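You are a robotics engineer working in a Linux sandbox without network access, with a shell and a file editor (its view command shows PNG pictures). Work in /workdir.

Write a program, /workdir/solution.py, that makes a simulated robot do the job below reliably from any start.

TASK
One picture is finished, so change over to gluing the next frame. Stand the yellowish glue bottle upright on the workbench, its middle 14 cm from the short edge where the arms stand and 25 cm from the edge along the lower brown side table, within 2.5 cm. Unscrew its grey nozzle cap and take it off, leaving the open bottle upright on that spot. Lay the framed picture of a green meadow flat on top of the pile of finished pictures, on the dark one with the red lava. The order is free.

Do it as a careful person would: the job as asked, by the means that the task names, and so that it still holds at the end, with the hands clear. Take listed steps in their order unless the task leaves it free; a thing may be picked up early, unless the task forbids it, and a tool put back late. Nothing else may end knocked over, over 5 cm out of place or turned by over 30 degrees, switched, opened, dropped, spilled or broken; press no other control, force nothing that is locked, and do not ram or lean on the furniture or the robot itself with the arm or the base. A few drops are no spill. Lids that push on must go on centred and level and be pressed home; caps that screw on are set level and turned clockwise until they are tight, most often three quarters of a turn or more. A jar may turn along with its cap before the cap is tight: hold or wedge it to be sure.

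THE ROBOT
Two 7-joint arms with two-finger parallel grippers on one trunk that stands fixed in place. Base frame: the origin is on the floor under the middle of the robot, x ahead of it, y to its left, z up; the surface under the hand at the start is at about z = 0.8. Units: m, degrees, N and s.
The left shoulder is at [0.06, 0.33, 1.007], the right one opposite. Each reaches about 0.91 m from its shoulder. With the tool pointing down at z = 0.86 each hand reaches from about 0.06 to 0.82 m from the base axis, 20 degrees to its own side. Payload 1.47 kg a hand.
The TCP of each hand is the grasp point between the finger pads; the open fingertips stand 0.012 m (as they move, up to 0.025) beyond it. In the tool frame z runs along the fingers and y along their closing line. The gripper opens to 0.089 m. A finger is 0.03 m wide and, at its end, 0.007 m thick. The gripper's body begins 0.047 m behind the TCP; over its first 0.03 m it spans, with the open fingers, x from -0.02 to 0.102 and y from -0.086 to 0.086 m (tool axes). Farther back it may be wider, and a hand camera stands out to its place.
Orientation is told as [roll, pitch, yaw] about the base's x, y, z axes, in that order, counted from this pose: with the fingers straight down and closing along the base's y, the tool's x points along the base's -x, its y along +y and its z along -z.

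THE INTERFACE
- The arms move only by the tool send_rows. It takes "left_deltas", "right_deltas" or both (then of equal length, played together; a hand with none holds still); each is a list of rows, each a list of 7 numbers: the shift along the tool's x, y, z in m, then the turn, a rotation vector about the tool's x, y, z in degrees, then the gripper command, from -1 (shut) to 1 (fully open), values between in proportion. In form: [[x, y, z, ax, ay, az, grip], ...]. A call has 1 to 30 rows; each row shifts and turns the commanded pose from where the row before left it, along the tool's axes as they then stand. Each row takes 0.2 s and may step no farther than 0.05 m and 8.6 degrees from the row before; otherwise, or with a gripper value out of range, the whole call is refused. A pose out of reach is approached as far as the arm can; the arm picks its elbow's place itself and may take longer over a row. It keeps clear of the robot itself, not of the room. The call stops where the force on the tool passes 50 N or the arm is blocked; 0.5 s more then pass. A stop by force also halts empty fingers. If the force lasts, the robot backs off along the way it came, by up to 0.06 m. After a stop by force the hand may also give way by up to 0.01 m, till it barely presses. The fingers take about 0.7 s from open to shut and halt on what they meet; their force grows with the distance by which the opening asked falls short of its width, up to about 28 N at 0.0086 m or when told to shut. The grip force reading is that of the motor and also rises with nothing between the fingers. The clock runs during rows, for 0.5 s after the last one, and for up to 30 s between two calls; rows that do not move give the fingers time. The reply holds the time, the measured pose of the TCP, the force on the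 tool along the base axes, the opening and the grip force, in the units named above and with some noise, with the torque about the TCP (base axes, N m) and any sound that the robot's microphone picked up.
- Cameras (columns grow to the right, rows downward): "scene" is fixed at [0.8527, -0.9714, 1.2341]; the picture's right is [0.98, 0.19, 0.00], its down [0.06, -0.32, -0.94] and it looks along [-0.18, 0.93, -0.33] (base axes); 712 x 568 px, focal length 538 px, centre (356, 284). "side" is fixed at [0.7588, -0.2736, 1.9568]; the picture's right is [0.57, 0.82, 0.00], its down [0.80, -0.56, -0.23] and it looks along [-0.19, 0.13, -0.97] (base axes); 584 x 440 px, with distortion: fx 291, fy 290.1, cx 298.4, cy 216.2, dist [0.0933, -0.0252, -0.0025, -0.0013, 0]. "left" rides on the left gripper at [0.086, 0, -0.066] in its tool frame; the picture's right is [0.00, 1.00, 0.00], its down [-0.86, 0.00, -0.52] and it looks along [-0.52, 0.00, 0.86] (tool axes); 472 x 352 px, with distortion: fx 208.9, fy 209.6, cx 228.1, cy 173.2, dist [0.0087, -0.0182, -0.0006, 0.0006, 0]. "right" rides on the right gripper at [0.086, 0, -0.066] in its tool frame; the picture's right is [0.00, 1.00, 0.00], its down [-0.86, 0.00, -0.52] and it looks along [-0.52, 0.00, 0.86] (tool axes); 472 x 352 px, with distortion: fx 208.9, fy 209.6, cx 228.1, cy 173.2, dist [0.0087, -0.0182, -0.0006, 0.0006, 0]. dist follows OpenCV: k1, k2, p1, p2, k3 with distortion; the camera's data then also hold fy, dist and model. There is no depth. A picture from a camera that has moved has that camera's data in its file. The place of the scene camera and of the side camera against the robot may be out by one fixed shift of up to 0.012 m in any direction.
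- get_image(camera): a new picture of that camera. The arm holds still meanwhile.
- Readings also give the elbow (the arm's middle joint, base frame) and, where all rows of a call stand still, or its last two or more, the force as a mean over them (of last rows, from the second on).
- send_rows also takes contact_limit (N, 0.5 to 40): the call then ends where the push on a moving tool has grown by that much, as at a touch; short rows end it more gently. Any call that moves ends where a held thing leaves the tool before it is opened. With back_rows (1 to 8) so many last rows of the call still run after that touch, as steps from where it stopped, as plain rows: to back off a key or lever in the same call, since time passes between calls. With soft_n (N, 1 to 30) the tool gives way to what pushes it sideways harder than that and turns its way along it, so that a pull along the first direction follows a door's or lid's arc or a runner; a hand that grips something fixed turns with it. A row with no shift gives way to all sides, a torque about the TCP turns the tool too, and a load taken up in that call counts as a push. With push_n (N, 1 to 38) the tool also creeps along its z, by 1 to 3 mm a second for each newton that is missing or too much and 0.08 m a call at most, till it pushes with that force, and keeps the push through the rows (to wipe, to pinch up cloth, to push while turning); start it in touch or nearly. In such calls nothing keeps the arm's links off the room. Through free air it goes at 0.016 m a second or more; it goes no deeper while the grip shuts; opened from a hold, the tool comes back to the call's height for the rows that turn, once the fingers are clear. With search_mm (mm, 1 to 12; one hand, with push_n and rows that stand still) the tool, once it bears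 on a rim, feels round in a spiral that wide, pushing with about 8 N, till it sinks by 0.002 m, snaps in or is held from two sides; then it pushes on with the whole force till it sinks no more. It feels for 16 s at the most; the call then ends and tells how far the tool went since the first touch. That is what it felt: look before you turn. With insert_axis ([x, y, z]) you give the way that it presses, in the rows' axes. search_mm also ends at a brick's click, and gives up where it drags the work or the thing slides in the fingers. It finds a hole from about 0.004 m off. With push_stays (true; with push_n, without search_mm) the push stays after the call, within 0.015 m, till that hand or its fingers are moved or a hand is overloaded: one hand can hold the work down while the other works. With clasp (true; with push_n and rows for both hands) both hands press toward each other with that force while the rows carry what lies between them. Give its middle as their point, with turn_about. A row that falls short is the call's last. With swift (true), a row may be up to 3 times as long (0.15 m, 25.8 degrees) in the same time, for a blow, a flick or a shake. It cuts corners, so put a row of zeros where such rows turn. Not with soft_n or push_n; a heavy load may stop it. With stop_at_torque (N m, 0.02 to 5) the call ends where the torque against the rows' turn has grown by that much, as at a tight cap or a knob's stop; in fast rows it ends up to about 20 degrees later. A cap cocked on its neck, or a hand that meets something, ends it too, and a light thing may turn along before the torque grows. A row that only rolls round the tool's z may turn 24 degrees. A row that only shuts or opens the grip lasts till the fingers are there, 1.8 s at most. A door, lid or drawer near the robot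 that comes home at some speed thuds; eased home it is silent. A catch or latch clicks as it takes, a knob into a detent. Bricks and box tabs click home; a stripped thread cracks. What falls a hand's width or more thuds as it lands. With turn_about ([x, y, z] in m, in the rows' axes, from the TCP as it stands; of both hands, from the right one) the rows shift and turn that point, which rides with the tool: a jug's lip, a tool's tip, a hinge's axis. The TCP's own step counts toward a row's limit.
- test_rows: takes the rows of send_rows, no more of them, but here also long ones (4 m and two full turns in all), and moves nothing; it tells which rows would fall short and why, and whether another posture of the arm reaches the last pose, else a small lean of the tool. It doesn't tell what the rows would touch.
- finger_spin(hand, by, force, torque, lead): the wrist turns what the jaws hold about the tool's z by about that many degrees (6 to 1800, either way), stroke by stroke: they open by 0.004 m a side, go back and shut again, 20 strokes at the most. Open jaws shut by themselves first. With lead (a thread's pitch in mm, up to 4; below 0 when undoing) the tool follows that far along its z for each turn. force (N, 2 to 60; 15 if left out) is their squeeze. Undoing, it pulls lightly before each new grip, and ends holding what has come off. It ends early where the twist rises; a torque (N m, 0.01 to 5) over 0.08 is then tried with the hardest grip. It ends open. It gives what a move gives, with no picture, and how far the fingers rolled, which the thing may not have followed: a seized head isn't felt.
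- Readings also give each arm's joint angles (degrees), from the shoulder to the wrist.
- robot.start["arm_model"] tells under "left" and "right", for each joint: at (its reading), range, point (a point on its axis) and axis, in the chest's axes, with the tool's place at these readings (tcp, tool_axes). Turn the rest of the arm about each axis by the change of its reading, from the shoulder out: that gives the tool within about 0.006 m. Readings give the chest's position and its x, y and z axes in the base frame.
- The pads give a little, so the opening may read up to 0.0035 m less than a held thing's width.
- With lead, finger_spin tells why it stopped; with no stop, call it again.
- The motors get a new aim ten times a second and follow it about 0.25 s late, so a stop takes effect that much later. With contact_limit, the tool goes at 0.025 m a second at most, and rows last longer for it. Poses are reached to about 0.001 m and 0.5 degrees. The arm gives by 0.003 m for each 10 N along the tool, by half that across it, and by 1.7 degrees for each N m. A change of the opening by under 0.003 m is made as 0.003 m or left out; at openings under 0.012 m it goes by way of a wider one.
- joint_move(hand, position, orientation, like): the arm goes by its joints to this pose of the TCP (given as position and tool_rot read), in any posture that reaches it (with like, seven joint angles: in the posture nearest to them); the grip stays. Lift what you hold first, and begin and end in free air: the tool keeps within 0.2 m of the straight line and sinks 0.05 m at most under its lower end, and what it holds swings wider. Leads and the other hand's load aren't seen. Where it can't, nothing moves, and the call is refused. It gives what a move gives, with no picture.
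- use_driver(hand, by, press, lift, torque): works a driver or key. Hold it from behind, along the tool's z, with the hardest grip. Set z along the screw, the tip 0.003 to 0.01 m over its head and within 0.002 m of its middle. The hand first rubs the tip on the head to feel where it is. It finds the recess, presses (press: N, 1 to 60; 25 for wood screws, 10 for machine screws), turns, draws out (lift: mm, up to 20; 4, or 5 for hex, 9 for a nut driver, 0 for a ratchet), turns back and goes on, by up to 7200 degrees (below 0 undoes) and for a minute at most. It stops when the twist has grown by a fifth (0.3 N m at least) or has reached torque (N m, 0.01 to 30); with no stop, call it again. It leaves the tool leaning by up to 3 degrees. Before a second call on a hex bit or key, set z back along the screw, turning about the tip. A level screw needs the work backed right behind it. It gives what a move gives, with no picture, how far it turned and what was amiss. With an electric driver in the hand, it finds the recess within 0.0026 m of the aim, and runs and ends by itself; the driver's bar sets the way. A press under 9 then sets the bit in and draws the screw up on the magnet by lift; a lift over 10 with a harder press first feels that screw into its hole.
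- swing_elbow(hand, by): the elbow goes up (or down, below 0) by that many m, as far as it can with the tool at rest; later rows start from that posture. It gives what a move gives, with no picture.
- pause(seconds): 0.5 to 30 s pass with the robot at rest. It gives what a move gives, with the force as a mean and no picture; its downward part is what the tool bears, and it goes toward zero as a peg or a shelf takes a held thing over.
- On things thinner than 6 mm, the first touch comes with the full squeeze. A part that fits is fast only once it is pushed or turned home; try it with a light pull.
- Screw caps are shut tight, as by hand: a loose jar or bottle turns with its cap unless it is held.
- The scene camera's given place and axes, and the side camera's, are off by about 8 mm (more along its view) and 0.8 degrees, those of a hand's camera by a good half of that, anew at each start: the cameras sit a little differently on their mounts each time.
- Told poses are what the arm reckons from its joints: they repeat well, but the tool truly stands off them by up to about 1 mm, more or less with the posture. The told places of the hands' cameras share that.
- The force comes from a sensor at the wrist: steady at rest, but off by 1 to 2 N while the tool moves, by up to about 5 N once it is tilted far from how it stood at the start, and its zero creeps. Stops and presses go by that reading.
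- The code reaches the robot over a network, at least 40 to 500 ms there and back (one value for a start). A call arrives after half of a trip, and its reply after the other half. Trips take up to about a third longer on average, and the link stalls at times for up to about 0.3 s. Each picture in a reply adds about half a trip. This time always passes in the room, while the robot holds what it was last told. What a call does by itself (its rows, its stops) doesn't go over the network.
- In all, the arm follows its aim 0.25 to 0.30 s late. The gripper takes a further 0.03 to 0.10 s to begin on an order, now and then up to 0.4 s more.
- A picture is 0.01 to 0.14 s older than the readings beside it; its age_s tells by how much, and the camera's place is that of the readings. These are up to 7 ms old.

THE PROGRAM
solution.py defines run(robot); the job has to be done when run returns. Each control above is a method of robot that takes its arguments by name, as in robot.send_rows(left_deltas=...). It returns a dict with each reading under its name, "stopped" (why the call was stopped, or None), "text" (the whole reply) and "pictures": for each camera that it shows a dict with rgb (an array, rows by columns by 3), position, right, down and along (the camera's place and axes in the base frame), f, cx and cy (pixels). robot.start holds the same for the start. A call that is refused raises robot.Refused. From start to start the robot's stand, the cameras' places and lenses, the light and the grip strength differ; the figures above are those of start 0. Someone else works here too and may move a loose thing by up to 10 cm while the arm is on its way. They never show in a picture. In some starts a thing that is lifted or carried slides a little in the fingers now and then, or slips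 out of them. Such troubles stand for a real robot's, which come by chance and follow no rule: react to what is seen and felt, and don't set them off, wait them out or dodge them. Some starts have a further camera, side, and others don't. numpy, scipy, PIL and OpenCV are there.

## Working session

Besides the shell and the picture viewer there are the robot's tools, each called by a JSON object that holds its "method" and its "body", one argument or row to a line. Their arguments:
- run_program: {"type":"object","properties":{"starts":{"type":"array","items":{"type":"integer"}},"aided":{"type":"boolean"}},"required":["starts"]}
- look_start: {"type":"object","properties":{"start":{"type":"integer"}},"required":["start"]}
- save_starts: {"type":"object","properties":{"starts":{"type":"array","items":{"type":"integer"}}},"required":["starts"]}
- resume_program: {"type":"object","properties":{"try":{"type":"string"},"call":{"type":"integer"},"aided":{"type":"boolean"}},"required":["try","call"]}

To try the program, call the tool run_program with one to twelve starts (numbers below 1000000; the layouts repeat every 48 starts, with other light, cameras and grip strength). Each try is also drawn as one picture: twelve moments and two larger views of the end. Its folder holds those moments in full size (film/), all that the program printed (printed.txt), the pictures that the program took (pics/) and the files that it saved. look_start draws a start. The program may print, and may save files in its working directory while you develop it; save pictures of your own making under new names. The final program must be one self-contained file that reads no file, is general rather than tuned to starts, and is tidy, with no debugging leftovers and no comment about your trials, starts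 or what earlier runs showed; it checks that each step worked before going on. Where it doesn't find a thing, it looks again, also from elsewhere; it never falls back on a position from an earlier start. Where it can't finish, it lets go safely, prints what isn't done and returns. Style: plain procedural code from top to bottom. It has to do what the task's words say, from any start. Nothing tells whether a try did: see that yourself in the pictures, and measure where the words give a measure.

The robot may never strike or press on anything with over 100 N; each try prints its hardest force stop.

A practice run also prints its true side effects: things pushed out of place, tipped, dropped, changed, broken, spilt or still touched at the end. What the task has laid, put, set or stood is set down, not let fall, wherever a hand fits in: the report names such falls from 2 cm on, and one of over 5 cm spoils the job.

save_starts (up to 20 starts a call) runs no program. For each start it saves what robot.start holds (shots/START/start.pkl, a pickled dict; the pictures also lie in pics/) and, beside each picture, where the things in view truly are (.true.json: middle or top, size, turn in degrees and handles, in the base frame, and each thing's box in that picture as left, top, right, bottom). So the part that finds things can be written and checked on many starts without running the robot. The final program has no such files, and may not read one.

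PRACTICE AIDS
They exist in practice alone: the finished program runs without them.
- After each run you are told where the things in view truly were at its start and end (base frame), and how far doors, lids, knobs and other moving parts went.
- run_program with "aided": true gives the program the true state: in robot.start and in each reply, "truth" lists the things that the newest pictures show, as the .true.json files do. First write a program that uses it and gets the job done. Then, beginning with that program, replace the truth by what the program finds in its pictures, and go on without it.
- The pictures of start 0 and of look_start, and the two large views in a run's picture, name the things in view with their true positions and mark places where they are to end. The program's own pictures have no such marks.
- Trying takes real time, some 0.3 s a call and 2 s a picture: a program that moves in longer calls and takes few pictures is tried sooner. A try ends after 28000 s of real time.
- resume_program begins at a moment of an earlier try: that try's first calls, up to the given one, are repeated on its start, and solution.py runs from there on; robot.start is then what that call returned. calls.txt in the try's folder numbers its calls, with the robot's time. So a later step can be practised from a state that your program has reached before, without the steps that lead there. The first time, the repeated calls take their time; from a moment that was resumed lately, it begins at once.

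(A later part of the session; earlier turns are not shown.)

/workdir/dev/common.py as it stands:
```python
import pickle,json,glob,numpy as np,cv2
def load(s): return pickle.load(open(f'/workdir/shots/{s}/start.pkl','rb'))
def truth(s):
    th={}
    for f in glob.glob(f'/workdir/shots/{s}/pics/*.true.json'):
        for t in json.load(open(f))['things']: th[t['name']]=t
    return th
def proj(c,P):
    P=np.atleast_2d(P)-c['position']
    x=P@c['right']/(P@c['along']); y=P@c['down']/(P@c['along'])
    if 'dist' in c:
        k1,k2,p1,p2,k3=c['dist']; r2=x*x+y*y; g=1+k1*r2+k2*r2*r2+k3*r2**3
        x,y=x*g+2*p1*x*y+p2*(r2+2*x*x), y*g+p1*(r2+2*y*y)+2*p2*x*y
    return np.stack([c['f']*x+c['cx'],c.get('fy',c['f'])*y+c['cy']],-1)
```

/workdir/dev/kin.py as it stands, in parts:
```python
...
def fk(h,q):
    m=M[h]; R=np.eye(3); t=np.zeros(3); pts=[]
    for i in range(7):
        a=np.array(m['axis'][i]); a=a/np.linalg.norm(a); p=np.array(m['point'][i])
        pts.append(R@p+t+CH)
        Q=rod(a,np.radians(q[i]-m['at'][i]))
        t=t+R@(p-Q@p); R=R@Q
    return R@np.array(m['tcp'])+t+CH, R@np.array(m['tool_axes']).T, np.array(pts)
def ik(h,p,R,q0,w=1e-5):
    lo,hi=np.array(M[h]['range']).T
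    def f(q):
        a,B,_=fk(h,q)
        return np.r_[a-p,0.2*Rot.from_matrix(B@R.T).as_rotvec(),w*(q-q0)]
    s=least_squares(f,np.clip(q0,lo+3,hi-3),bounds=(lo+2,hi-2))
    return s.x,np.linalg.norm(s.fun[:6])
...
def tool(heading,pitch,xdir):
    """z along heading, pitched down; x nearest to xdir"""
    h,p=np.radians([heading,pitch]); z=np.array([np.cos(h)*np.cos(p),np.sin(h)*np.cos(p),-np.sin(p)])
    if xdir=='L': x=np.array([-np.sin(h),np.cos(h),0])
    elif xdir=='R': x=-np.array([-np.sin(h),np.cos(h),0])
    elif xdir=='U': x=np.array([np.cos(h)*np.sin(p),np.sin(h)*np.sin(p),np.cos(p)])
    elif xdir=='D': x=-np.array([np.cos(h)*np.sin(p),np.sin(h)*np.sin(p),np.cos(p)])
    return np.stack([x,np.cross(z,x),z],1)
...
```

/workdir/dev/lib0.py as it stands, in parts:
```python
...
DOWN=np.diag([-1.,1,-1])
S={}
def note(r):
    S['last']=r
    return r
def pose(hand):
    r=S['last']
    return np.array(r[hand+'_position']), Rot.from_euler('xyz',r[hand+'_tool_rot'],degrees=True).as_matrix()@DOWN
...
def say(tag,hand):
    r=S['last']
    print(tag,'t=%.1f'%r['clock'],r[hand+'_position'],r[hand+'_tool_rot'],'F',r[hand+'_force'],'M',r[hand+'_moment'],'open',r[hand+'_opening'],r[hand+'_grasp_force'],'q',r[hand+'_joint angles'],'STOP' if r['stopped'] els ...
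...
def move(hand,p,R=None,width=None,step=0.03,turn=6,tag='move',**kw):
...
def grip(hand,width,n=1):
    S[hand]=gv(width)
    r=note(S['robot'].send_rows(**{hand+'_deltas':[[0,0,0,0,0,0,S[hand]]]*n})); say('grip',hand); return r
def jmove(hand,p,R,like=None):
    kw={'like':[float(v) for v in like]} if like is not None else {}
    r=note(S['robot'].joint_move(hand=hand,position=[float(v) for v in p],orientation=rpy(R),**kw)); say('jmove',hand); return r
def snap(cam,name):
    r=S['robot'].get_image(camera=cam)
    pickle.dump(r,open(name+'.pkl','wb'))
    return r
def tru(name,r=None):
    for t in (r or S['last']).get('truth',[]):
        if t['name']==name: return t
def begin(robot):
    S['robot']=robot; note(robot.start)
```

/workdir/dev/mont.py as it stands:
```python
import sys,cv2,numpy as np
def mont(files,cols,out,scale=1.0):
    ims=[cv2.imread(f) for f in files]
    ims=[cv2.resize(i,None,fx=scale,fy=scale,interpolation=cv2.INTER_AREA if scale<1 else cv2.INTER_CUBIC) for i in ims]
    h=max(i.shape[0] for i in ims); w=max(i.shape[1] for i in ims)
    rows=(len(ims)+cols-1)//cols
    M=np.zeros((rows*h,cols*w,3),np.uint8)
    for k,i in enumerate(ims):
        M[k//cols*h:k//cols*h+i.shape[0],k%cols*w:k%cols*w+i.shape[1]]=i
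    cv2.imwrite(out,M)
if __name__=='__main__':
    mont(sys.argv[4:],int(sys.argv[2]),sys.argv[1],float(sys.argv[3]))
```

View /workdir/runs/005_start6/film.png

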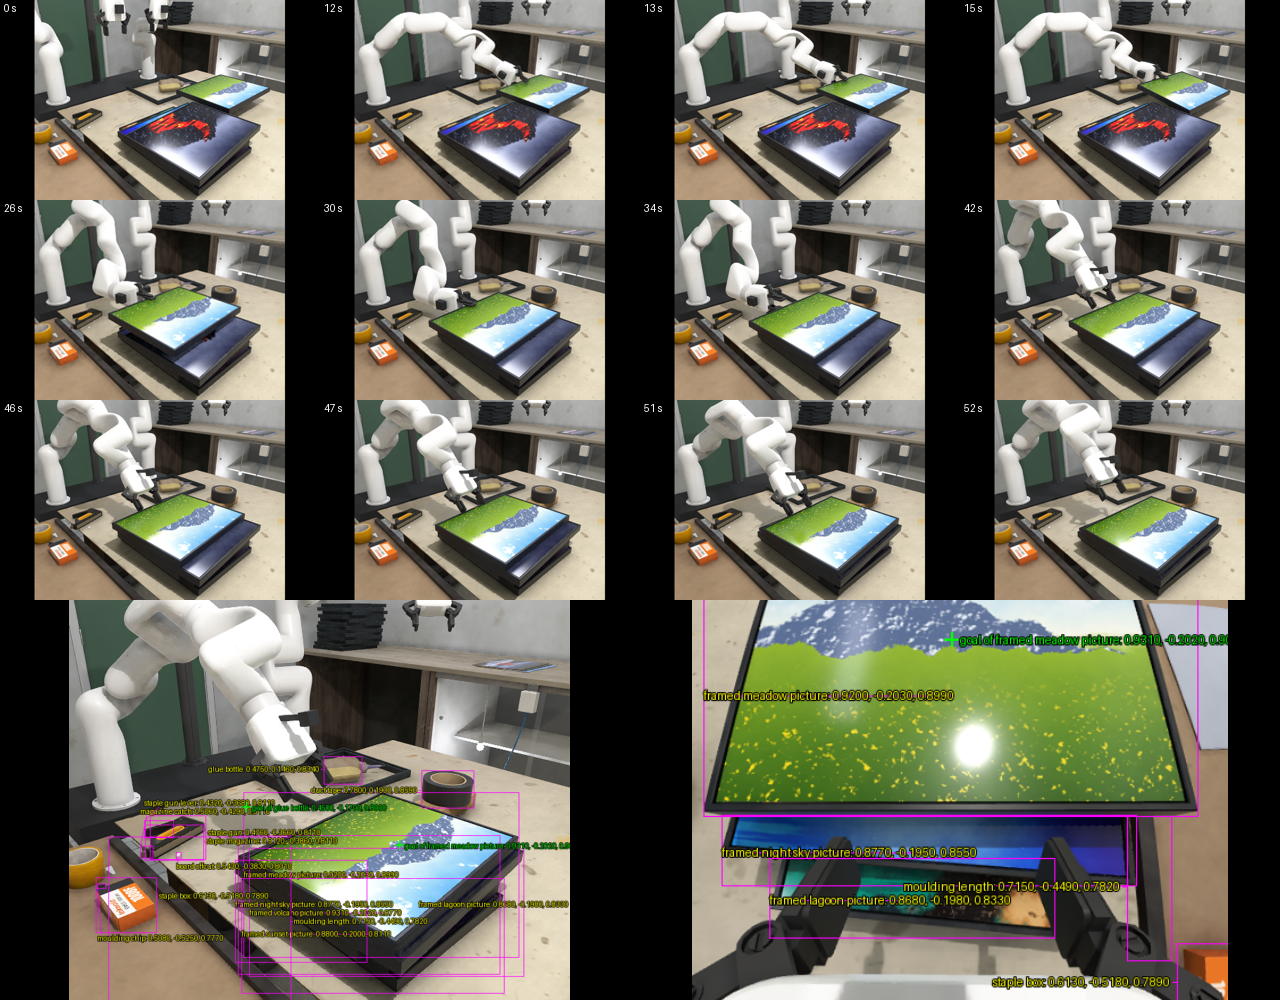

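View /workdir/dev/m1.png

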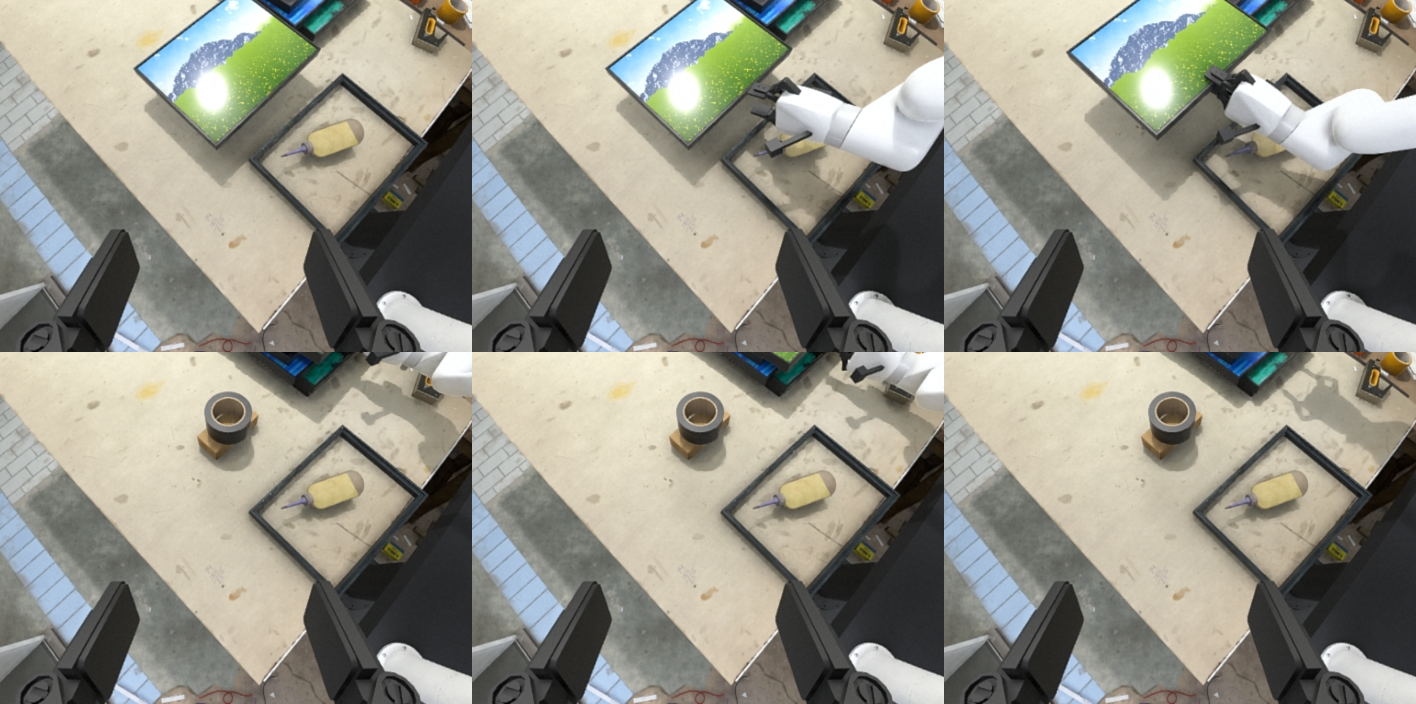

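```bash
cd /workdir; cat > dev/k2.py <<'E'
import sys; sys.path.insert(0,'dev')
from kin import *
from common import *
# pole position from two scene views
def ray(c,u,v): 
    d=c['along']+c['right']*(u-c['cx'])/c['f']+c['down']*(v-c['cy'])/c['f']; return d/np.linalg.norm(d)
A=[];b=[]
for s,u,v in((30,453,243),(8,243,275),(7,581,303)):
    c=load(s)['pictures']['scene']; d=ray(c,u,v); P=np.eye(3)-np.outer(d,d); A.append(P); b.append(P@c['position'])
print('pole foot',np.linalg.lstsq(np.vstack(A),np.hstack(b),rcond=None)[0])
def track(h,q,poses,n=8):
    p0,R0,_=fk(h,q)
    for p1,R1 in poses:
        w=Rot.from_matrix(R0.T@R1).as_rotvec()
        for k in range(1,n+1):
            q,e=ik(h,p0+(np.array(p1)-p0)*k/n,R0@Rot.from_rotvec(w*k/n).as_matrix(),q,1e-4)
        pts=fk(h,q)[2]; print('  %.4f'%e,q.round(0),'elbow',pts[3],'wrist',pts[5]); p0,R0=np.array(p1),R1
for gx in (0.45,0.35):
  for phi in (-30,-100):
    print(gx,phi)
    b=[gx+0.025,0.146,0.84]
    for q7 in (100,-100):
        q,e=ik('left',np.array(b),tool(64,100,'U'),np.array([20,0,0,70,0,70,q7.__float__()])); print(' pick',e,q.round(0))
        if e<1e-3: break
    track('left',q,[([gx,-0.17,0.88],tool(phi,100,'U')),([gx,-0.17,0.90],tool(phi,55,'U')),([gx,-0.17,0.868],tool(phi,10,'U'))])
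E
python3 dev/k2.py
```

```text
pole foot [-0.131  0.007  0.738]
0.45 -30
 pick 3.712744251496577e-06 [ 17.   9.   3. 129.  14.  44.  74.]
  0.0002 [ 40.  48.  19.  62. -10.  81.  26.] elbow [0.241 0.155 1.166] wrist [ 0.446 -0.128  1.135]
  0.0002 [ 50.  20.   3. 114. -46.  19.  63.] elbow [0.155 0.213 1.264] wrist [ 0.337 -0.027  1.082]
  0.0001 [  63.   27.   -3.  123. -142.   55.  163.] elbow [0.143 0.168 1.243] wrist [ 0.262 -0.036  0.982]
0.45 -100
 pick 3.712744251496577e-06 [ 17.   9.   3. 129.  14.  44.  74.]
  0.0001 [ 39.  46.  25.  66. -25.  79. -35.] elbow [0.235 0.157 1.175] wrist [ 0.411 -0.144  1.134]
  0.0001 [  0.  35.  52. 107.   4.  29. -62.] elbow [0.255 0.287 1.228] wrist [0.414 0.01  1.081]
  0.0000 [ -27.   89.   77.  117.    3.    9. -100.] elbow [0.345 0.415 0.999] wrist [0.418 0.08  0.924]
0.35 -30
 pick 4.3775465353174425e-06 [ 25.  -7.   1. 149.  16.  40.  78.]
  0.0001 [45. 33. 17. 85. -5. 71. 32.] elbow [0.193 0.175 1.224] wrist [ 0.352 -0.125  1.134]
  0.0002 [ 58.  12.   4. 123. -54.  23.  78.] elbow [0.117 0.233 1.283] wrist [ 0.254 -0.029  1.094]
  0.0001 [  71.   22.    3.  132. -130.   63.  160.] elbow [0.109 0.177 1.258] wrist [ 0.163 -0.032  0.981]
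0.35 -100
 pick 4.3775465353174425e-06 [ 25.  -7.   1. 149.  16.  40.  78.]
  0.0001 [ 45.  34.  23.  86. -19.  72. -27.] elbow [0.189 0.173 1.224] wrist [ 0.32  -0.141  1.135]
  0.0002 [  9.  19.  49. 123.  29.  22. -72.] elbow [0.18  0.271 1.273] wrist [0.307 0.    1.089]
  0.0001 [ -28.   90.   81.  133.   29.   -6. -124.] elbow [0.343 0.421 1.   ] wrist [0.329 0.073 0.953]
```

```bash
cd /workdir; cat dev/lib0.py > solution.py; cat >> solution.py <<'E'
def rz(a): return Rot.from_euler('z',a,degrees=True).as_matrix()
def uv(a): return np.array([np.cos(np.radians(a)),np.sin(np.radians(a)),0])
def report(tag):
    r=snap('scene',tag)
    for n in ('glue bottle','nozzle cap'):
        t=tru(n,r)
        if t: print('   ',n,t['centre'],t['yaw'],t['tilt'],t['foot_top_z'])
    return r
def run(robot):
    begin(robot)
    b=np.array(tru('glue bottle')['centre']); c=np.array(tru('nozzle cap')['centre'])
    goal=np.array(tru('workbench front')['top'])+[-0.04,-0.14,0]
    a=np.degrees(np.arctan2(*(c-b)[1::-1]))
    jmove('right',[0.35,-0.4,1.15],DOWN)
    h='left'; P=10; phi=-20
    R=tool(a,90+P,'U')
    g=b+0.0*uv(a); g[2]=0.838
    jmove(h,g-0.15*R[:,2],R,[17,9,3,129,14,44,74]); snap('left','l0')
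    move(h,g-0.06*R[:,2]); snap('left','l1')
    move(h,g,step=0.01,contact_limit=5)
    grip(h,0); report('s0'); snap('left','l2')
    move(h,g+[0,0,0.04],step=0.01); report('s1')
    move(h,goal+[0,0,0.08],tool(phi,90+P,'U'))
    report('s2')
    move(h,goal+[0,0,0.09],tool(phi,55,'U'),turn=4)
    report('s3')
    move(h,goal+[0,0,0.08],tool(phi,P,'U'),turn=4)
    report('s4'); snap('left','l3')
    move(h,goal+[0,0,0.055],step=0.002,contact_limit=3)
    report('s5')
    grip(h,0.089); report('s6')
    grip(h,0); r=report('s7'); snap('left','l4')
    c=np.array(tru('nozzle cap',r)['centre'])
    h='right'
    Rc=tool(phi,90,'D')
    jmove(h,[c[0],c[1],1.08],Rc); snap('right','r0')
    move(h,[c[0],c[1],1.01],width=0.06); snap('right','r1')
    r=move(h,[c[0],c[1],0.953],step=0.005,contact_limit=4); snap('right','r2'); snap('left','l5'); report('s8')
    grip(h,0); say('L','left'); snap('right','r3'); snap('left','l6'); report('s9')
    r=note(robot.finger_spin(hand='right',by=-720,force=28,lead=-3,torque=1.5)); print(r['text']); report('s10'); snap('right','r4'); snap('left','l7')
E
```

```text
(no output)
```

{"method": "run_program", "body": {
  "starts": [11],
  "aided": true
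}}

```text
start 11: the program ran to its end; ended at 103 s after 41 calls; force stops 0; side effects: glue bottle is still touched; glue bottle/cap is still touched; picture: runs/006_start11/film.png
truly, at the start (base frame, m): glue bottle middle [0.425, 0.146, 0.834], turned -26.0 degrees; workbench front top [0.44, -0.03, 0.8], turned -90.0 degrees; framed meadow picture middle [0.73, 0.19, 0.877], turned -90.0 degrees; framed volcano picture middle [0.878, -0.202, 0.877], turned -86.0 degrees; nozzle cap middle [0.465, 0.229, 0.834], turned -26.0 degrees; empty picture frame middle [0.388, 0.144, 0.811], turned -92.0 degrees; staple gun middle [0.426, -0.366, 0.811], turned -73.0 degrees; staple gun lever middle [0.382, -0.368, 0.811], turned to -0.0 degrees (shut 0.0, open 26.0); staple magazine middle [0.462, -0.386, 0.811], slid to 0.0003 (shut 0.0, open 0.09); board offcut middle [0.493, -0.383, 0.801], turned -90.0 degrees
truly, at the end (base frame, m): glue bottle middle [0.404, -0.173, 0.867], turned 167.0 degrees; workbench front top [0.44, -0.03, 0.8], turned -90.0 degrees; framed meadow picture middle [0.73, 0.19, 0.877], turned -90.0 degrees; framed volcano picture middle [0.878, -0.202, 0.877], turned -86.0 degrees; nozzle cap middle [0.404, -0.173, 0.969], turned 130.0 degrees; staple gun middle [0.426, -0.366, 0.811], turned -73.0 degrees; staple gun lever middle [0.382, -0.368, 0.811], turned to -0.0 degrees (shut 0.0, open 26.0); staple magazine middle [0.462, -0.386, 0.811], slid to 0.0003 (shut 0.0, open 0.09); board offcut middle [0.493, -0.383, 0.801], turned -90.0 degrees; magazine catch middle [0.456, -0.429, 0.811], turned to -0.0 degrees (shut 0.0, open 28.0); empty picture frame middle [0.388, 0.144, 0.811], turned -92.0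 degrees; board offcut middle [0.419, -0.493, 0.776], turned -90.0 degrees; moulding chip middle [0.458, -0.525, 0.777], turned -90.0 degrees; packing tape roll middle [0.411, -0.538, 0.799], turned -90.0 degrees; staple box middle [0.563, -0.518, 0.789], turned 179.0 degrees; moulding length middle [0.665, -0.449, 0.782], turned -1.0 degrees
truly, parts that move: staple gun lever turns from 0 (shut) to 26 (open) degrees: -0 at the start, -0 to -0 on the way, -0 at the end; staple magazine slides from 0 (shut) to 90 (open) mm: 0.3 at the start, 0.3 to 0.3 on the way, 0.3 at the end; magazine catch turns from 0 (shut) to 28 (open) degrees: -0 at the start, -0 to -0 on the way, -0 at the end
 80.2, 160.3] F [-0.2, 0.1, 0.0] M [-0.01, -0.01, -0.01] open 0.0884 0.1 q [93.6, 30.3, -24.1, 123.1, -117.3, 54.6, 160.9]  
    glue bottle [0.404, -0.172, 0.866] 166.0 0 [0.8, 0.931]
    nozzle cap [0.404, -0.172, 0.957] 166.0 0 [0.919, 0.995]
grip t=32.2 [0.3994, -0.1701, 0.8661] [0.6, 80.2, 160.2] F [-0.3, 0.2, 0.2] M [0.0, 0.01, -0.02] open 0.0672 27.2 q [93.6, 30.3, -24.1, 123.1, -117.3, 54.6, 160.8]  
    glue bottle [0.404, -0.172, 0.866] 166.0 0 [0.8, 0.931]
    nozzle cap [0.404, -0.172, 0.957] 166.0 0 [0.919, 0.995]
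jmove t=34.8 [0.4039, -0.1732, 1.0797] [-0.2, 0.0, -19.8] F [-0.1, -0.1, 0.0] M [0.01, -0.01, 0.0] open 0.0888 0.0 q [33.2, -19.5, -7.1, 117.9, -2.5, 81.7, -133.3]  
move t=37.1 [0.4039, -0.1703, 1.0107] [-0.2, -0.1, -19.8] F [0.0, -0.1, 0.2] M [0.01, -0.01, -0.01] open 0.0601 0.0 q [33.1, -19.0, -7.2, 128.7, -2.6, 70.2, -132.9]  
move t=40.3 [0.4039, -0.1713, 0.9528] [-0.2, 0.0, -19.8] F [0.1, 0.0, 0.3] M [0.0, 0.02, 0.0] open 0.0601 0.1 q [33.0, -16.5, -7.6, 136.2, -2.7, 60.4, -133.2]  
    glue bottle [0.404, -0.172, 0.866] 166.0 0 [0.8, 0.931]
    nozzle cap [0.404, -0.172, 0.957] 166.0 0 [0.919, 0.995]
grip t=42.1 [0.4037, -0.1716, 0.9531] [-0.2, -0.1, -19.8] F [0.1, -0.1, 0.3] M [0.01, 0.0, 0.0] open 0.0293 27.4 q [32.9, -16.7, -7.6, 136.3, -2.7, 60.4, -133.2]  
L t=42.1 [0.3995, -0.1702, 0.8661] [0.6, 80.2, 160.2] F [0.0, 0.5, 0.2] M [0.0, 0.02, 0.01] open 0.0672 27.7 q [93.5, 30.3, -24.1, 123.0, -117.3, 54.6, 160.8]  
    glue bottle [0.404, -0.172, 0.866] 166.0 0 [0.8, 0.931]
    nozzle cap [0.404, -0.172, 0.957] 166.0 0 [0.919, 0.996]
clock: 102.3
left_position: [0.3992, -0.1713, 0.8673]
left_tool_rot: [1.1, 80.3, 160.8]
left_force: [0.0, -0.2, -1.6]
left_moment: [-0.01, 0.01, 0.01]
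left_opening: 0.0672
left_grasp_force: 27.9
left_joint angles: [93.5, 30.3, -24.0, 122.9, -117.0, 54.7, 160.6]
left_elbow: [0.07, 0.1401, 1.2361]
right_position: [0.4035, -0.1724, 0.9641]
right_tool_rot: [-0.1, -0.1, -20.6]
right_force: [-0.1, 0.1, 0.0]
right_moment: [-0.01, -0.02, 0.0]
right_opening: 0.0293
right_grasp_force: 28.3
right_joint angles: [30.6, -17.4, -5.5, 135.1, -1.9, 62.2, -133.1]
right_elbow: [0.0301, -0.354, 1.3021]
chest position: [0.0003, -0.0001, 1.007]
chest axes: [[1.0, 0.0, 0.0], [0.0, 1.0, 0.0], [0.0, 0.0, 1.0]]
fingers rolled: -720.0
strokes: 5
stopped: it has come off its thread and is still held
    glue bottle [0.404, -0.173, 0.867] 167.0 0 [0.801, 0.933]
    nozzle cap [0.404, -0.173, 0.969] 130.0 0 [0.931, 1.007]
```

```bash
cd /workdir; head -36 runs/006_start11/printed.txt | cut -c1-250; python3 dev/mont.py dev/m1.png 4 0.9 $(ls runs/006_start11/pics/*left.png | tail -n +2) $(ls runs/006_start11/pics/*right.png | tail -n +2); cat runs/006_start11/calls.txt | tr '\n' ';'
```

```text
jmove t=2.3 [0.351, -0.399, 1.1499] [-0.1, 0.0, -0.1] F [-0.1, -0.2, 0.0] M [0.02, -0.01, 0.0] open 0.0888 0.0 q [48.5, -44.5, -34.2, 114.1, -24.1, 103.8, -163.3]  
jmove t=7.4 [0.4365, 0.1692, 0.9857] [0.2, -9.8, -115.9] F [-0.1, -0.2, 0.1] M [0.03, -0.03, -0.01] open 0.0888 0.0 q [30.4, -11.6, -11.6, 126.2, 8.1, 66.4, 79.9]  
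move t=8.8 [0.4285, 0.1553, 0.8966] [-0.2, -9.9, -115.9] F [-0.1, -0.3, 0.3] M [0.04, -0.01, -0.01] open 0.0888 0.0 q [31.1, -5.7, -10.1, 135.6, 11.4, 51.6, 78.0]  
move t=12.0 [0.4259, 0.1462, 0.8387] [-0.1, -9.9, -115.9] F [0.1, -0.4, 0.0] M [0.04, 0.0, -0.01] open 0.0888 0.0 q [31.7, 1.1, -8.9, 139.2, 15.3, 41.4, 75.2]  
grip t=13.9 [0.4257, 0.1464, 0.8382] [-0.1, -9.9, -115.9] F [-0.3, -0.2, 0.2] M [0.04, -0.03, 0.0] open 0.0672 27.4 q [31.7, 1.1, -8.9, 139.2, 15.3, 41.4, 75.2]  
    glue bottle [0.425, 0.146, 0.834] -26.0 90 [0.796, 0.872]
    nozzle cap [0.465, 0.229, 0.834] -26.0 90 [0.817, 0.85]
move t=15.6 [0.4249, 0.1453, 0.878] [-0.2, -9.9, -115.9] F [0.2, 0.1, -1.8] M [-0.02, 0.02, -0.01] open 0.0672 28.0 q [31.3, -3.7, -8.7, 137.0, 12.6, 48.1, 78.2]  
    glue bottle [0.425, 0.145, 0.874] -26.0 90 [0.836, 0.912]
    nozzle cap [0.465, 0.228, 0.874] -26.0 90 [0.857, 0.89]
move t=19.6 [0.4013, -0.1697, 0.8811] [0.0, -10.0, 160.5] F [0.0, -0.1, -1.6] M [-0.01, 0.0, 0.0] open 0.0672 27.8 q [48.4, 37.9, 7.4, 76.7, 1.2, 73.7, 34.7]  
    glue bottle [0.401, -0.169, 0.877] -110.0 90 [0.839, 0.915]
    nozzle cap [0.488, -0.2, 0.877] -109.0 90 [0.861, 0.894]
move t=22.8 [0.4005, -0.1699, 0.8899] [-0.1, 34.9, 159.9] F [0.4, 0.1, -1.5] M [0.0, 0.05, -0.01] open 0.0672 27.8 q [69.5, 18.2, -11.2, 116.7, -47.1, 24.9, 79.4]  
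    glue bottle [0.403, -0.171, 0.886] 170.0 45 [0.813, 0.96]
    nozzle cap [0.464, -0.194, 0.951] 170.0 45 [0.913, 0.99]
move t=26.0 [0.3997, -0.1701, 0.8802] [1.0, 80.2, 160.6] F [-0.3, 0.0, -1.7] M [0.0, 0.01, 0.01] open 0.0672 27.9 q [94.1, 28.2, -24.9, 123.7, -117.1, 54.0, 159.3]  
    glue bottle [0.404, -0.172, 0.88] 166.0 0 [0.814, 0.946]
    nozzle cap [0.404, -0.171, 0.972] 166.0 0 [0.934, 1.01]
move t=29.0 [0.3995, -0.1701, 0.8661] [0.8, 80.2, 160.4] F [-0.1, -0.2, -0.1] M [0.03, 0.01, 0.0] open 0.0672 27.9 q [93.5, 30.3, -24.1, 123.1, -117.3, 54.6, 160.9] STOP stopped in row 10 (left hand): the force on the tool changed by as much as was a
    glue bottle [0.404, -0.172, 0.866] 166.0 0 [0.8, 0.932]
    nozzle cap [0.404, -0.172, 0.958] 166.0 0 [0.92, 0.996]
grip t=30.2 [0.3995, -0.1701, 0.8661] [0.7, 80.2, 160.3] F [-0.2, 0.1, 0.0] M [-0.01, -0.01, -0.01] open 0.0884 0.1 q [93.6, 30.3, -24.1, 123.1, -117.3, 54.6, 160.9]  
    glue bottle [0.404, -0.172, 0.866] 166.0 0 [0.8, 0.931]
    nozzle cap [0.404, -0.172, 0.957] 166.0 0 [0.919, 0.995]
grip t=32.2 [0.3994, -0.1701, 0.8661] [0.6, 80.2, 160.2] F [-0.3, 0.2, 0.2] M [0.0, 0.01, -0.02] open 0.0672 27.2 q [93.6, 30.3, -24.1, 123.1, -117.3, 54.6, 160.8]  
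    glue bottle [0.404, -0.172, 0.866] 166.0 0 [0.8, 0.931]
    nozzle cap [0.404, -0.172, 0.957] 166.0 0 [0.919, 0.995]
jmove t=34.8 [0.4039, -0.1732, 1.0797] [-0.2, 0.0, -19.8] F [-0.1, -0.1, 0.0] M [0.01, -0.01, 0.0] open 0.0888 0.0 q [33.2, -19.5, -7.1, 117.9, -2.5, 81.7, -133.3]  
move t=37.1 [0.4039, -0.1703, 1.0107] [-0.2, -0.1, -19.8] F [0.0, -0.1, 0.2] M [0.01, -0.01, -0.01] open 0.0601 0.0 q [33.1, -19.0, -7.2, 128.7, -2.6, 70.2, -132.9]  
move t=40.3 [0.4039, -0.1713, 0.9528] [-0.2, 0.0, -19.8] F [0.1, 0.0, 0.3] M [0.0, 0.02, 0.0] open 0.0601 0.1 q [33.0, -16.5, -7.6, 136.2, -2.7, 60.4, -133.2]  
    glue bottle [0.404, -0.172, 0.866] 166.0 0 [0.8, 0.931]
    nozzle cap [0.404, -0.172, 0.957] 166.0 0 [0.919, 0.995]
grip t=42.1 [0.4037, -0.1716, 0.9531] [-0.2, -0.1, -19.8] F [0.1, -0.1, 0.3] M [0.01, 0.0, 0.0] open 0.0293 27.4 q [32.9, -16.7, -7.6, 136.3, -2.7, 60.4, -133.2]  
L t=42.1 [0.3995, -0.1702, 0.8661] [0.6, 80.2, 160.2] F [0.0, 0.5, 0.2] M [0.0, 0.02, 0.01] open 0.0672 27.7 q [93.5, 30.3, -24.1, 123.0, -117.3, 54.6, 160.8]  
    glue bottle [0.404, -0.172, 0.866] 166.0 0 [0.8, 0.931]
1 2.3 s joint_move;2 7.4 s joint_move;3 7.5 s get_image;4 8.8 s send_rows;5 8.9 s get_image;6 12.0 s send_rows;7 13.9 s send_rows;8 14.0 s get_image;9 14.1 s get_image;10 15.6 s send_rows;11 15.7 s get_image;12 19.6 s send_rows;13 19.7 s get_image;14 22.8 s send_rows;15 22.9 s get_image;16 26.0 s send_rows;17 26.1 s get_image;18 26.3 s get_image;19 29.0 s send_rows;20 29.1 s get_image;21 30.2 s send_rows;22 30.4 s get_image;23 32.2 s send_rows;24 32.3 s get_image;25 32.5 s get_image;26 34.8 s joint_move;27 34.9 s get_image;28 37.1 s send_rows;29 37.2 s get_image;30 40.3 s send_rows;31 40.4 s get_image;32 40.6 s get_image;33 40.8 s get_image;34 42.1 s send_rows;35 42.2 s get_image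;36 42.4 s get_image;37 42.5 s get_image;38 102.3 s finger_spin;39 102.4 s get_image;40 102.5 s get_image;41 102.7 s get_image;
```

View /workdir/runs/006_start11/film.png

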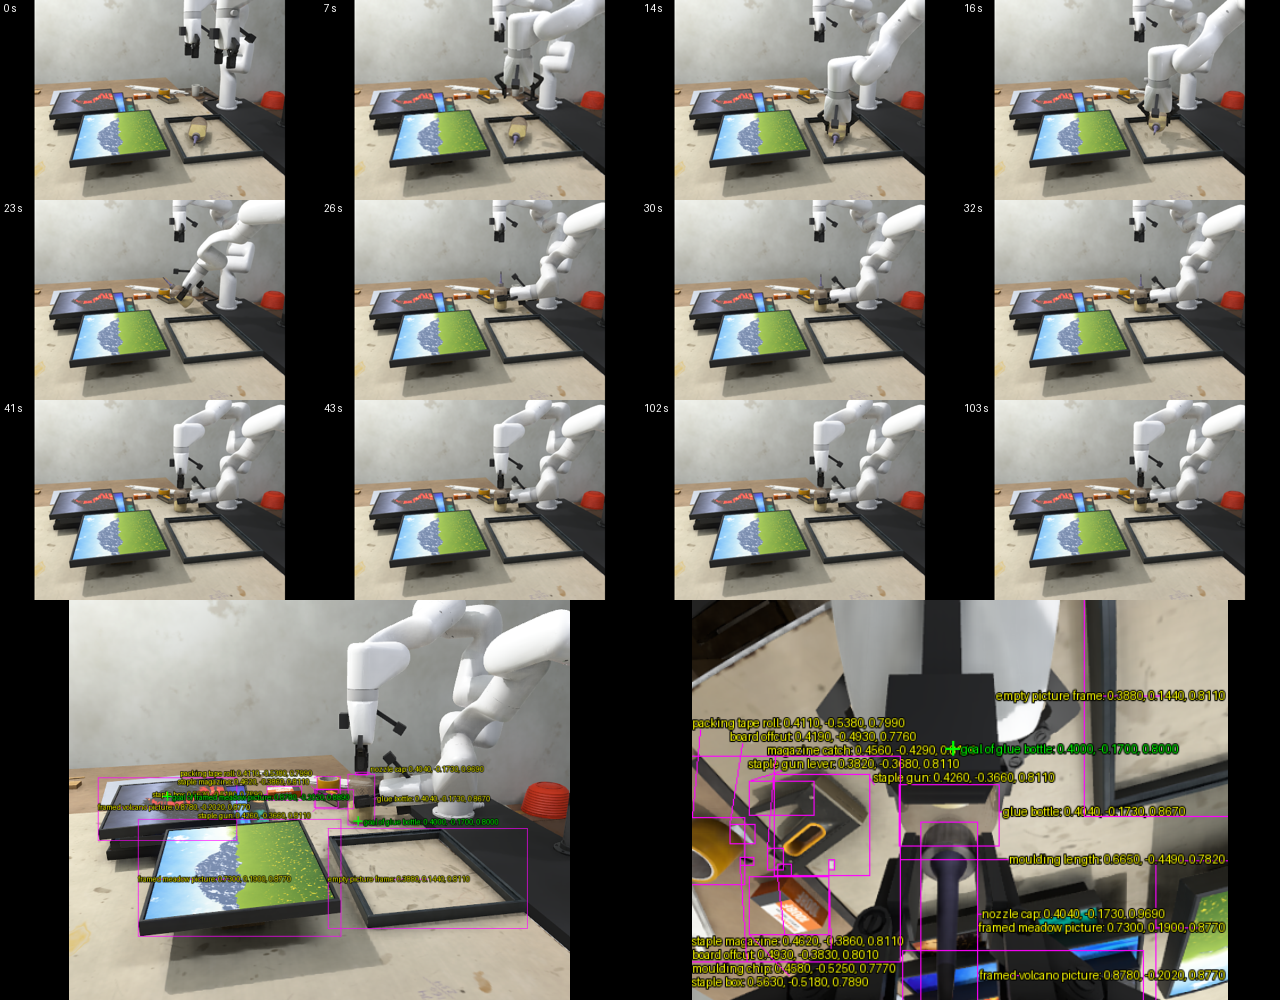

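View /workdir/dev/m1.png

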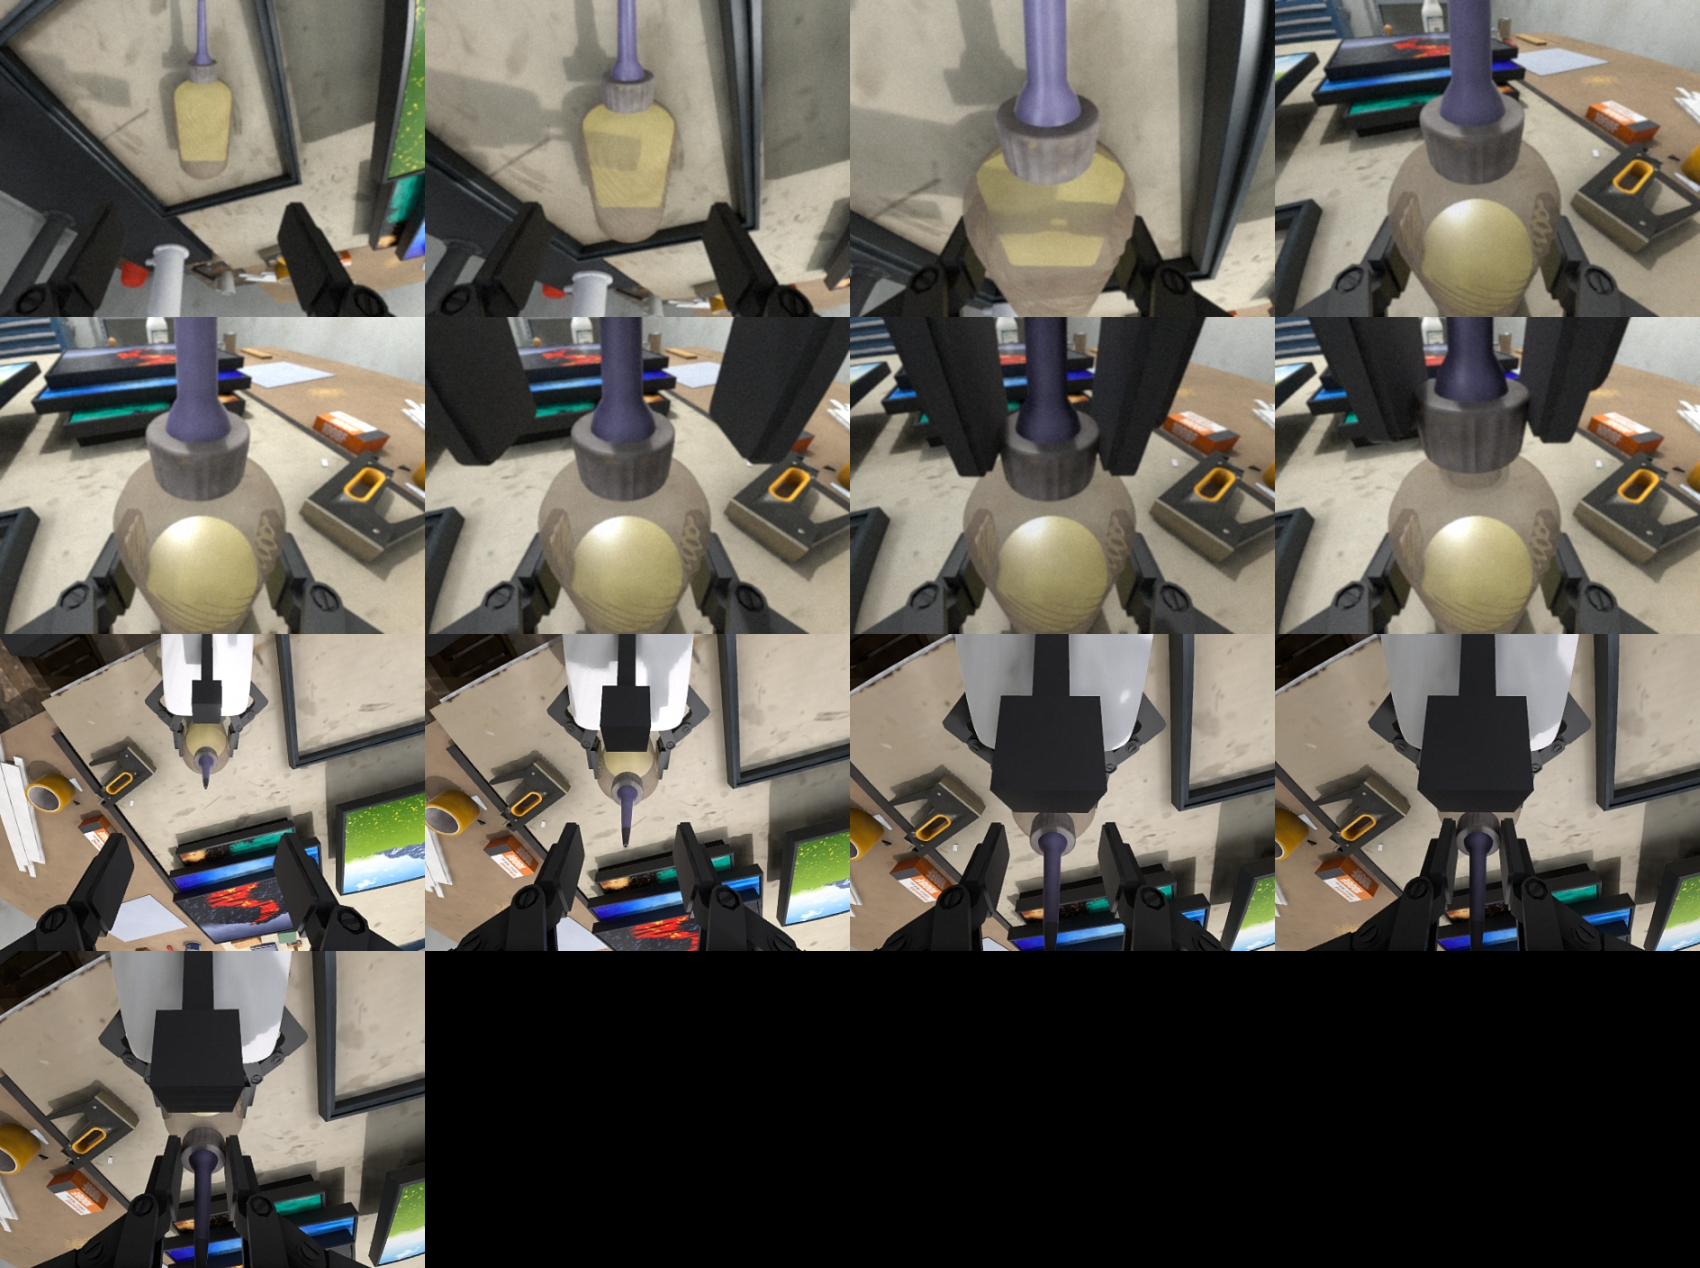

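```bash
cd /workdir; cat dev/lib0.py > solution.py; cat >> solution.py <<'E'
def rz(a): return Rot.from_euler('z',a,degrees=True).as_matrix()
def uv(a): return np.array([np.cos(np.radians(a)),np.sin(np.radians(a)),0])
NAMES=('framed meadow picture','framed volcano picture','glue bottle','nozzle cap','empty picture frame','staple gun')
T={}
def note(r):
    S['last']=r
    for t in r.get('truth',[]):
        if t['name'] in NAMES:
            k=(t['centre'],t['yaw'],t['tilt'])
            o=T.get(t['name'])
            if o is None or k!=(o['centre'],o['yaw'],o['tilt']): print('      >',t['name'],k)
            T[t['name']]=t
    return r
def look():
    note2=S['robot'].get_image(camera='side' if 'side' in S['robot'].start['pictures'] else 'scene'); l=S['last']; note(note2); S['last']=l
def cen(n): return np.array(T[n]['centre'])
def run(robot):
    begin(robot)
    M,V,B,C=NAMES[:4]
    goal=np.array(tru('workbench front')['top'])+[-0.04,-0.14,0]
    jmove('left',[0.5,0.48,1.2],rz(-45)@tool(0,45,'U'))
    h='right'; hd=4; d=0.008
    for k in range(3):
        m=cen(M); my=T[M]['yaw']+90
        R=tool(my+hd,22,'L')
        g=m-(0.1395-d)*uv(my)
        pre=g-0.055*R[:,2]
        if k==0: jmove(h,pre+[0,0,0.15],R,[50,55,-10,75,-110,40,45])
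        move(h,pre,R,width=0.05); look()
        if np.linalg.norm(cen(M)-m)<0.003: break
        print('MOVED'); move(h,pre+[0,0,0.1])
    move(h,g,contact_limit=4)
    move(h,g+[0,0,0.012],tool(my+hd,16,'L'),width=0.036,step=0.004)
    move(h,g+[0,0,0.025],tool(my+hd,9,'L'),width=0.0,step=0.003)
    move(h,g+[0,0,0.045],tool(my+hd,0,'L'),step=0.005,turn=2)
    v=cen(V); vy=T[V]['yaw']+90; over=0.08
    t=v-(0.1395-d+over)*uv(vy)
    r=move(h,t+[0,0,0.045],tool(hd+vy,0,'L'),step=0.015,turn=2); look()
    if r['stopped']: print(r['text']); return
    move(h,t+[0,0,0.015],step=0.002,contact_limit=2)
    move(h,t+[0,0,0.022],width=0.034)
    move(h,t+[0,0,0.024]-0.05*uv(hd+vy),step=0.01)
    move(h,pose(h)[0]+[0,0,0.08],tool(vy-15,10,'L'))
    Rp=tool(vy,45,'U'); e=v-0.1395*uv(vy)
    q=e-(over+0.04)*uv(vy); q[2]=0.897
    jmove(h,q+[0,0,0.08],Rp,[20,35,-15,100,0,-15,10])
    move(h,q,width=0.089)
    move(h,q+uv(vy)*(over+0.04-0.019),step=0.005)
    move(h,pose(h)[0]-0.03*uv(vy)+[0,0,0.08])
    jmove('right',[0.35,-0.4,1.15],DOWN,[48,-44,-34,114,-24,103,-163])
    h='left'; P=10; phi=-20
    for k in range(3):
        b=cen(B); c=cen(C); a=np.degrees(np.arctan2(*(c-b)[1::-1]))
        R=tool(a,90+P,'U'); g=b.copy(); g[2]=0.838
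        if k==0: jmove(h,g-0.15*R[:,2],R,[17,9,3,129,14,44,74])
        move(h,g-0.08*R[:,2],R); look()
        if np.linalg.norm(cen(B)-b)<0.003: break
        print('MOVED')
    move(h,g,step=0.01,contact_limit=5)
    grip(h,0)
    for p,R,turn in((g+[0,0,0.04],None,6),(goal+[0,0,0.08],tool(phi,90+P,'U'),6),(goal+[0,0,0.09],tool(phi,55,'U'),4),(goal+[0,0,0.08],tool(phi,P,'U'),4)):
        r=move(h,p,R,turn=turn)
        if r['stopped']: print(r['text']); note(robot.pause(seconds=2)); look(); return
    move(h,goal+[0,0,0.045],step=0.002,contact_limit=3)
    grip(h,0.089); grip(h,0); look()
    c=cen(C)
    h='right'
    Rc=tool(phi,90,'D')
    jmove(h,[c[0],c[1],1.05],Rc,[33,-19,-7,118,-2,82,-133])
    move(h,[c[0],c[1],0.99],width=0.06)
    move(h,[c[0],c[1],0.953],step=0.005,contact_limit=4)
    r=note(robot.finger_spin(hand='right',by=-1440,force=28,lead=-3,torque=1.5)); print(r['text'].split('chest axes')[1]); S['right']=-1; say('spin',h)
    p=pose(h)[0]
    move(h,p+[0,0,0.05],step=0.01)
    s=goal+[0.12,0,0]
    move(h,[s[0],s[1],p[2]+0.05]); move(h,[s[0],s[1],0.85]); move(h,[s[0],s[1],0.82],step=0.002,contact_limit=2)
    grip(h,0.06); move(h,[s[0],s[1],1.1])
    grip('left',0.089); p,R=pose('left'); move('left',p-0.08*R[:,2],step=0.01); move('left',p-0.08*R[:,2]+[0,0,0.15]); look()
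E
```

```text
(no output)
```

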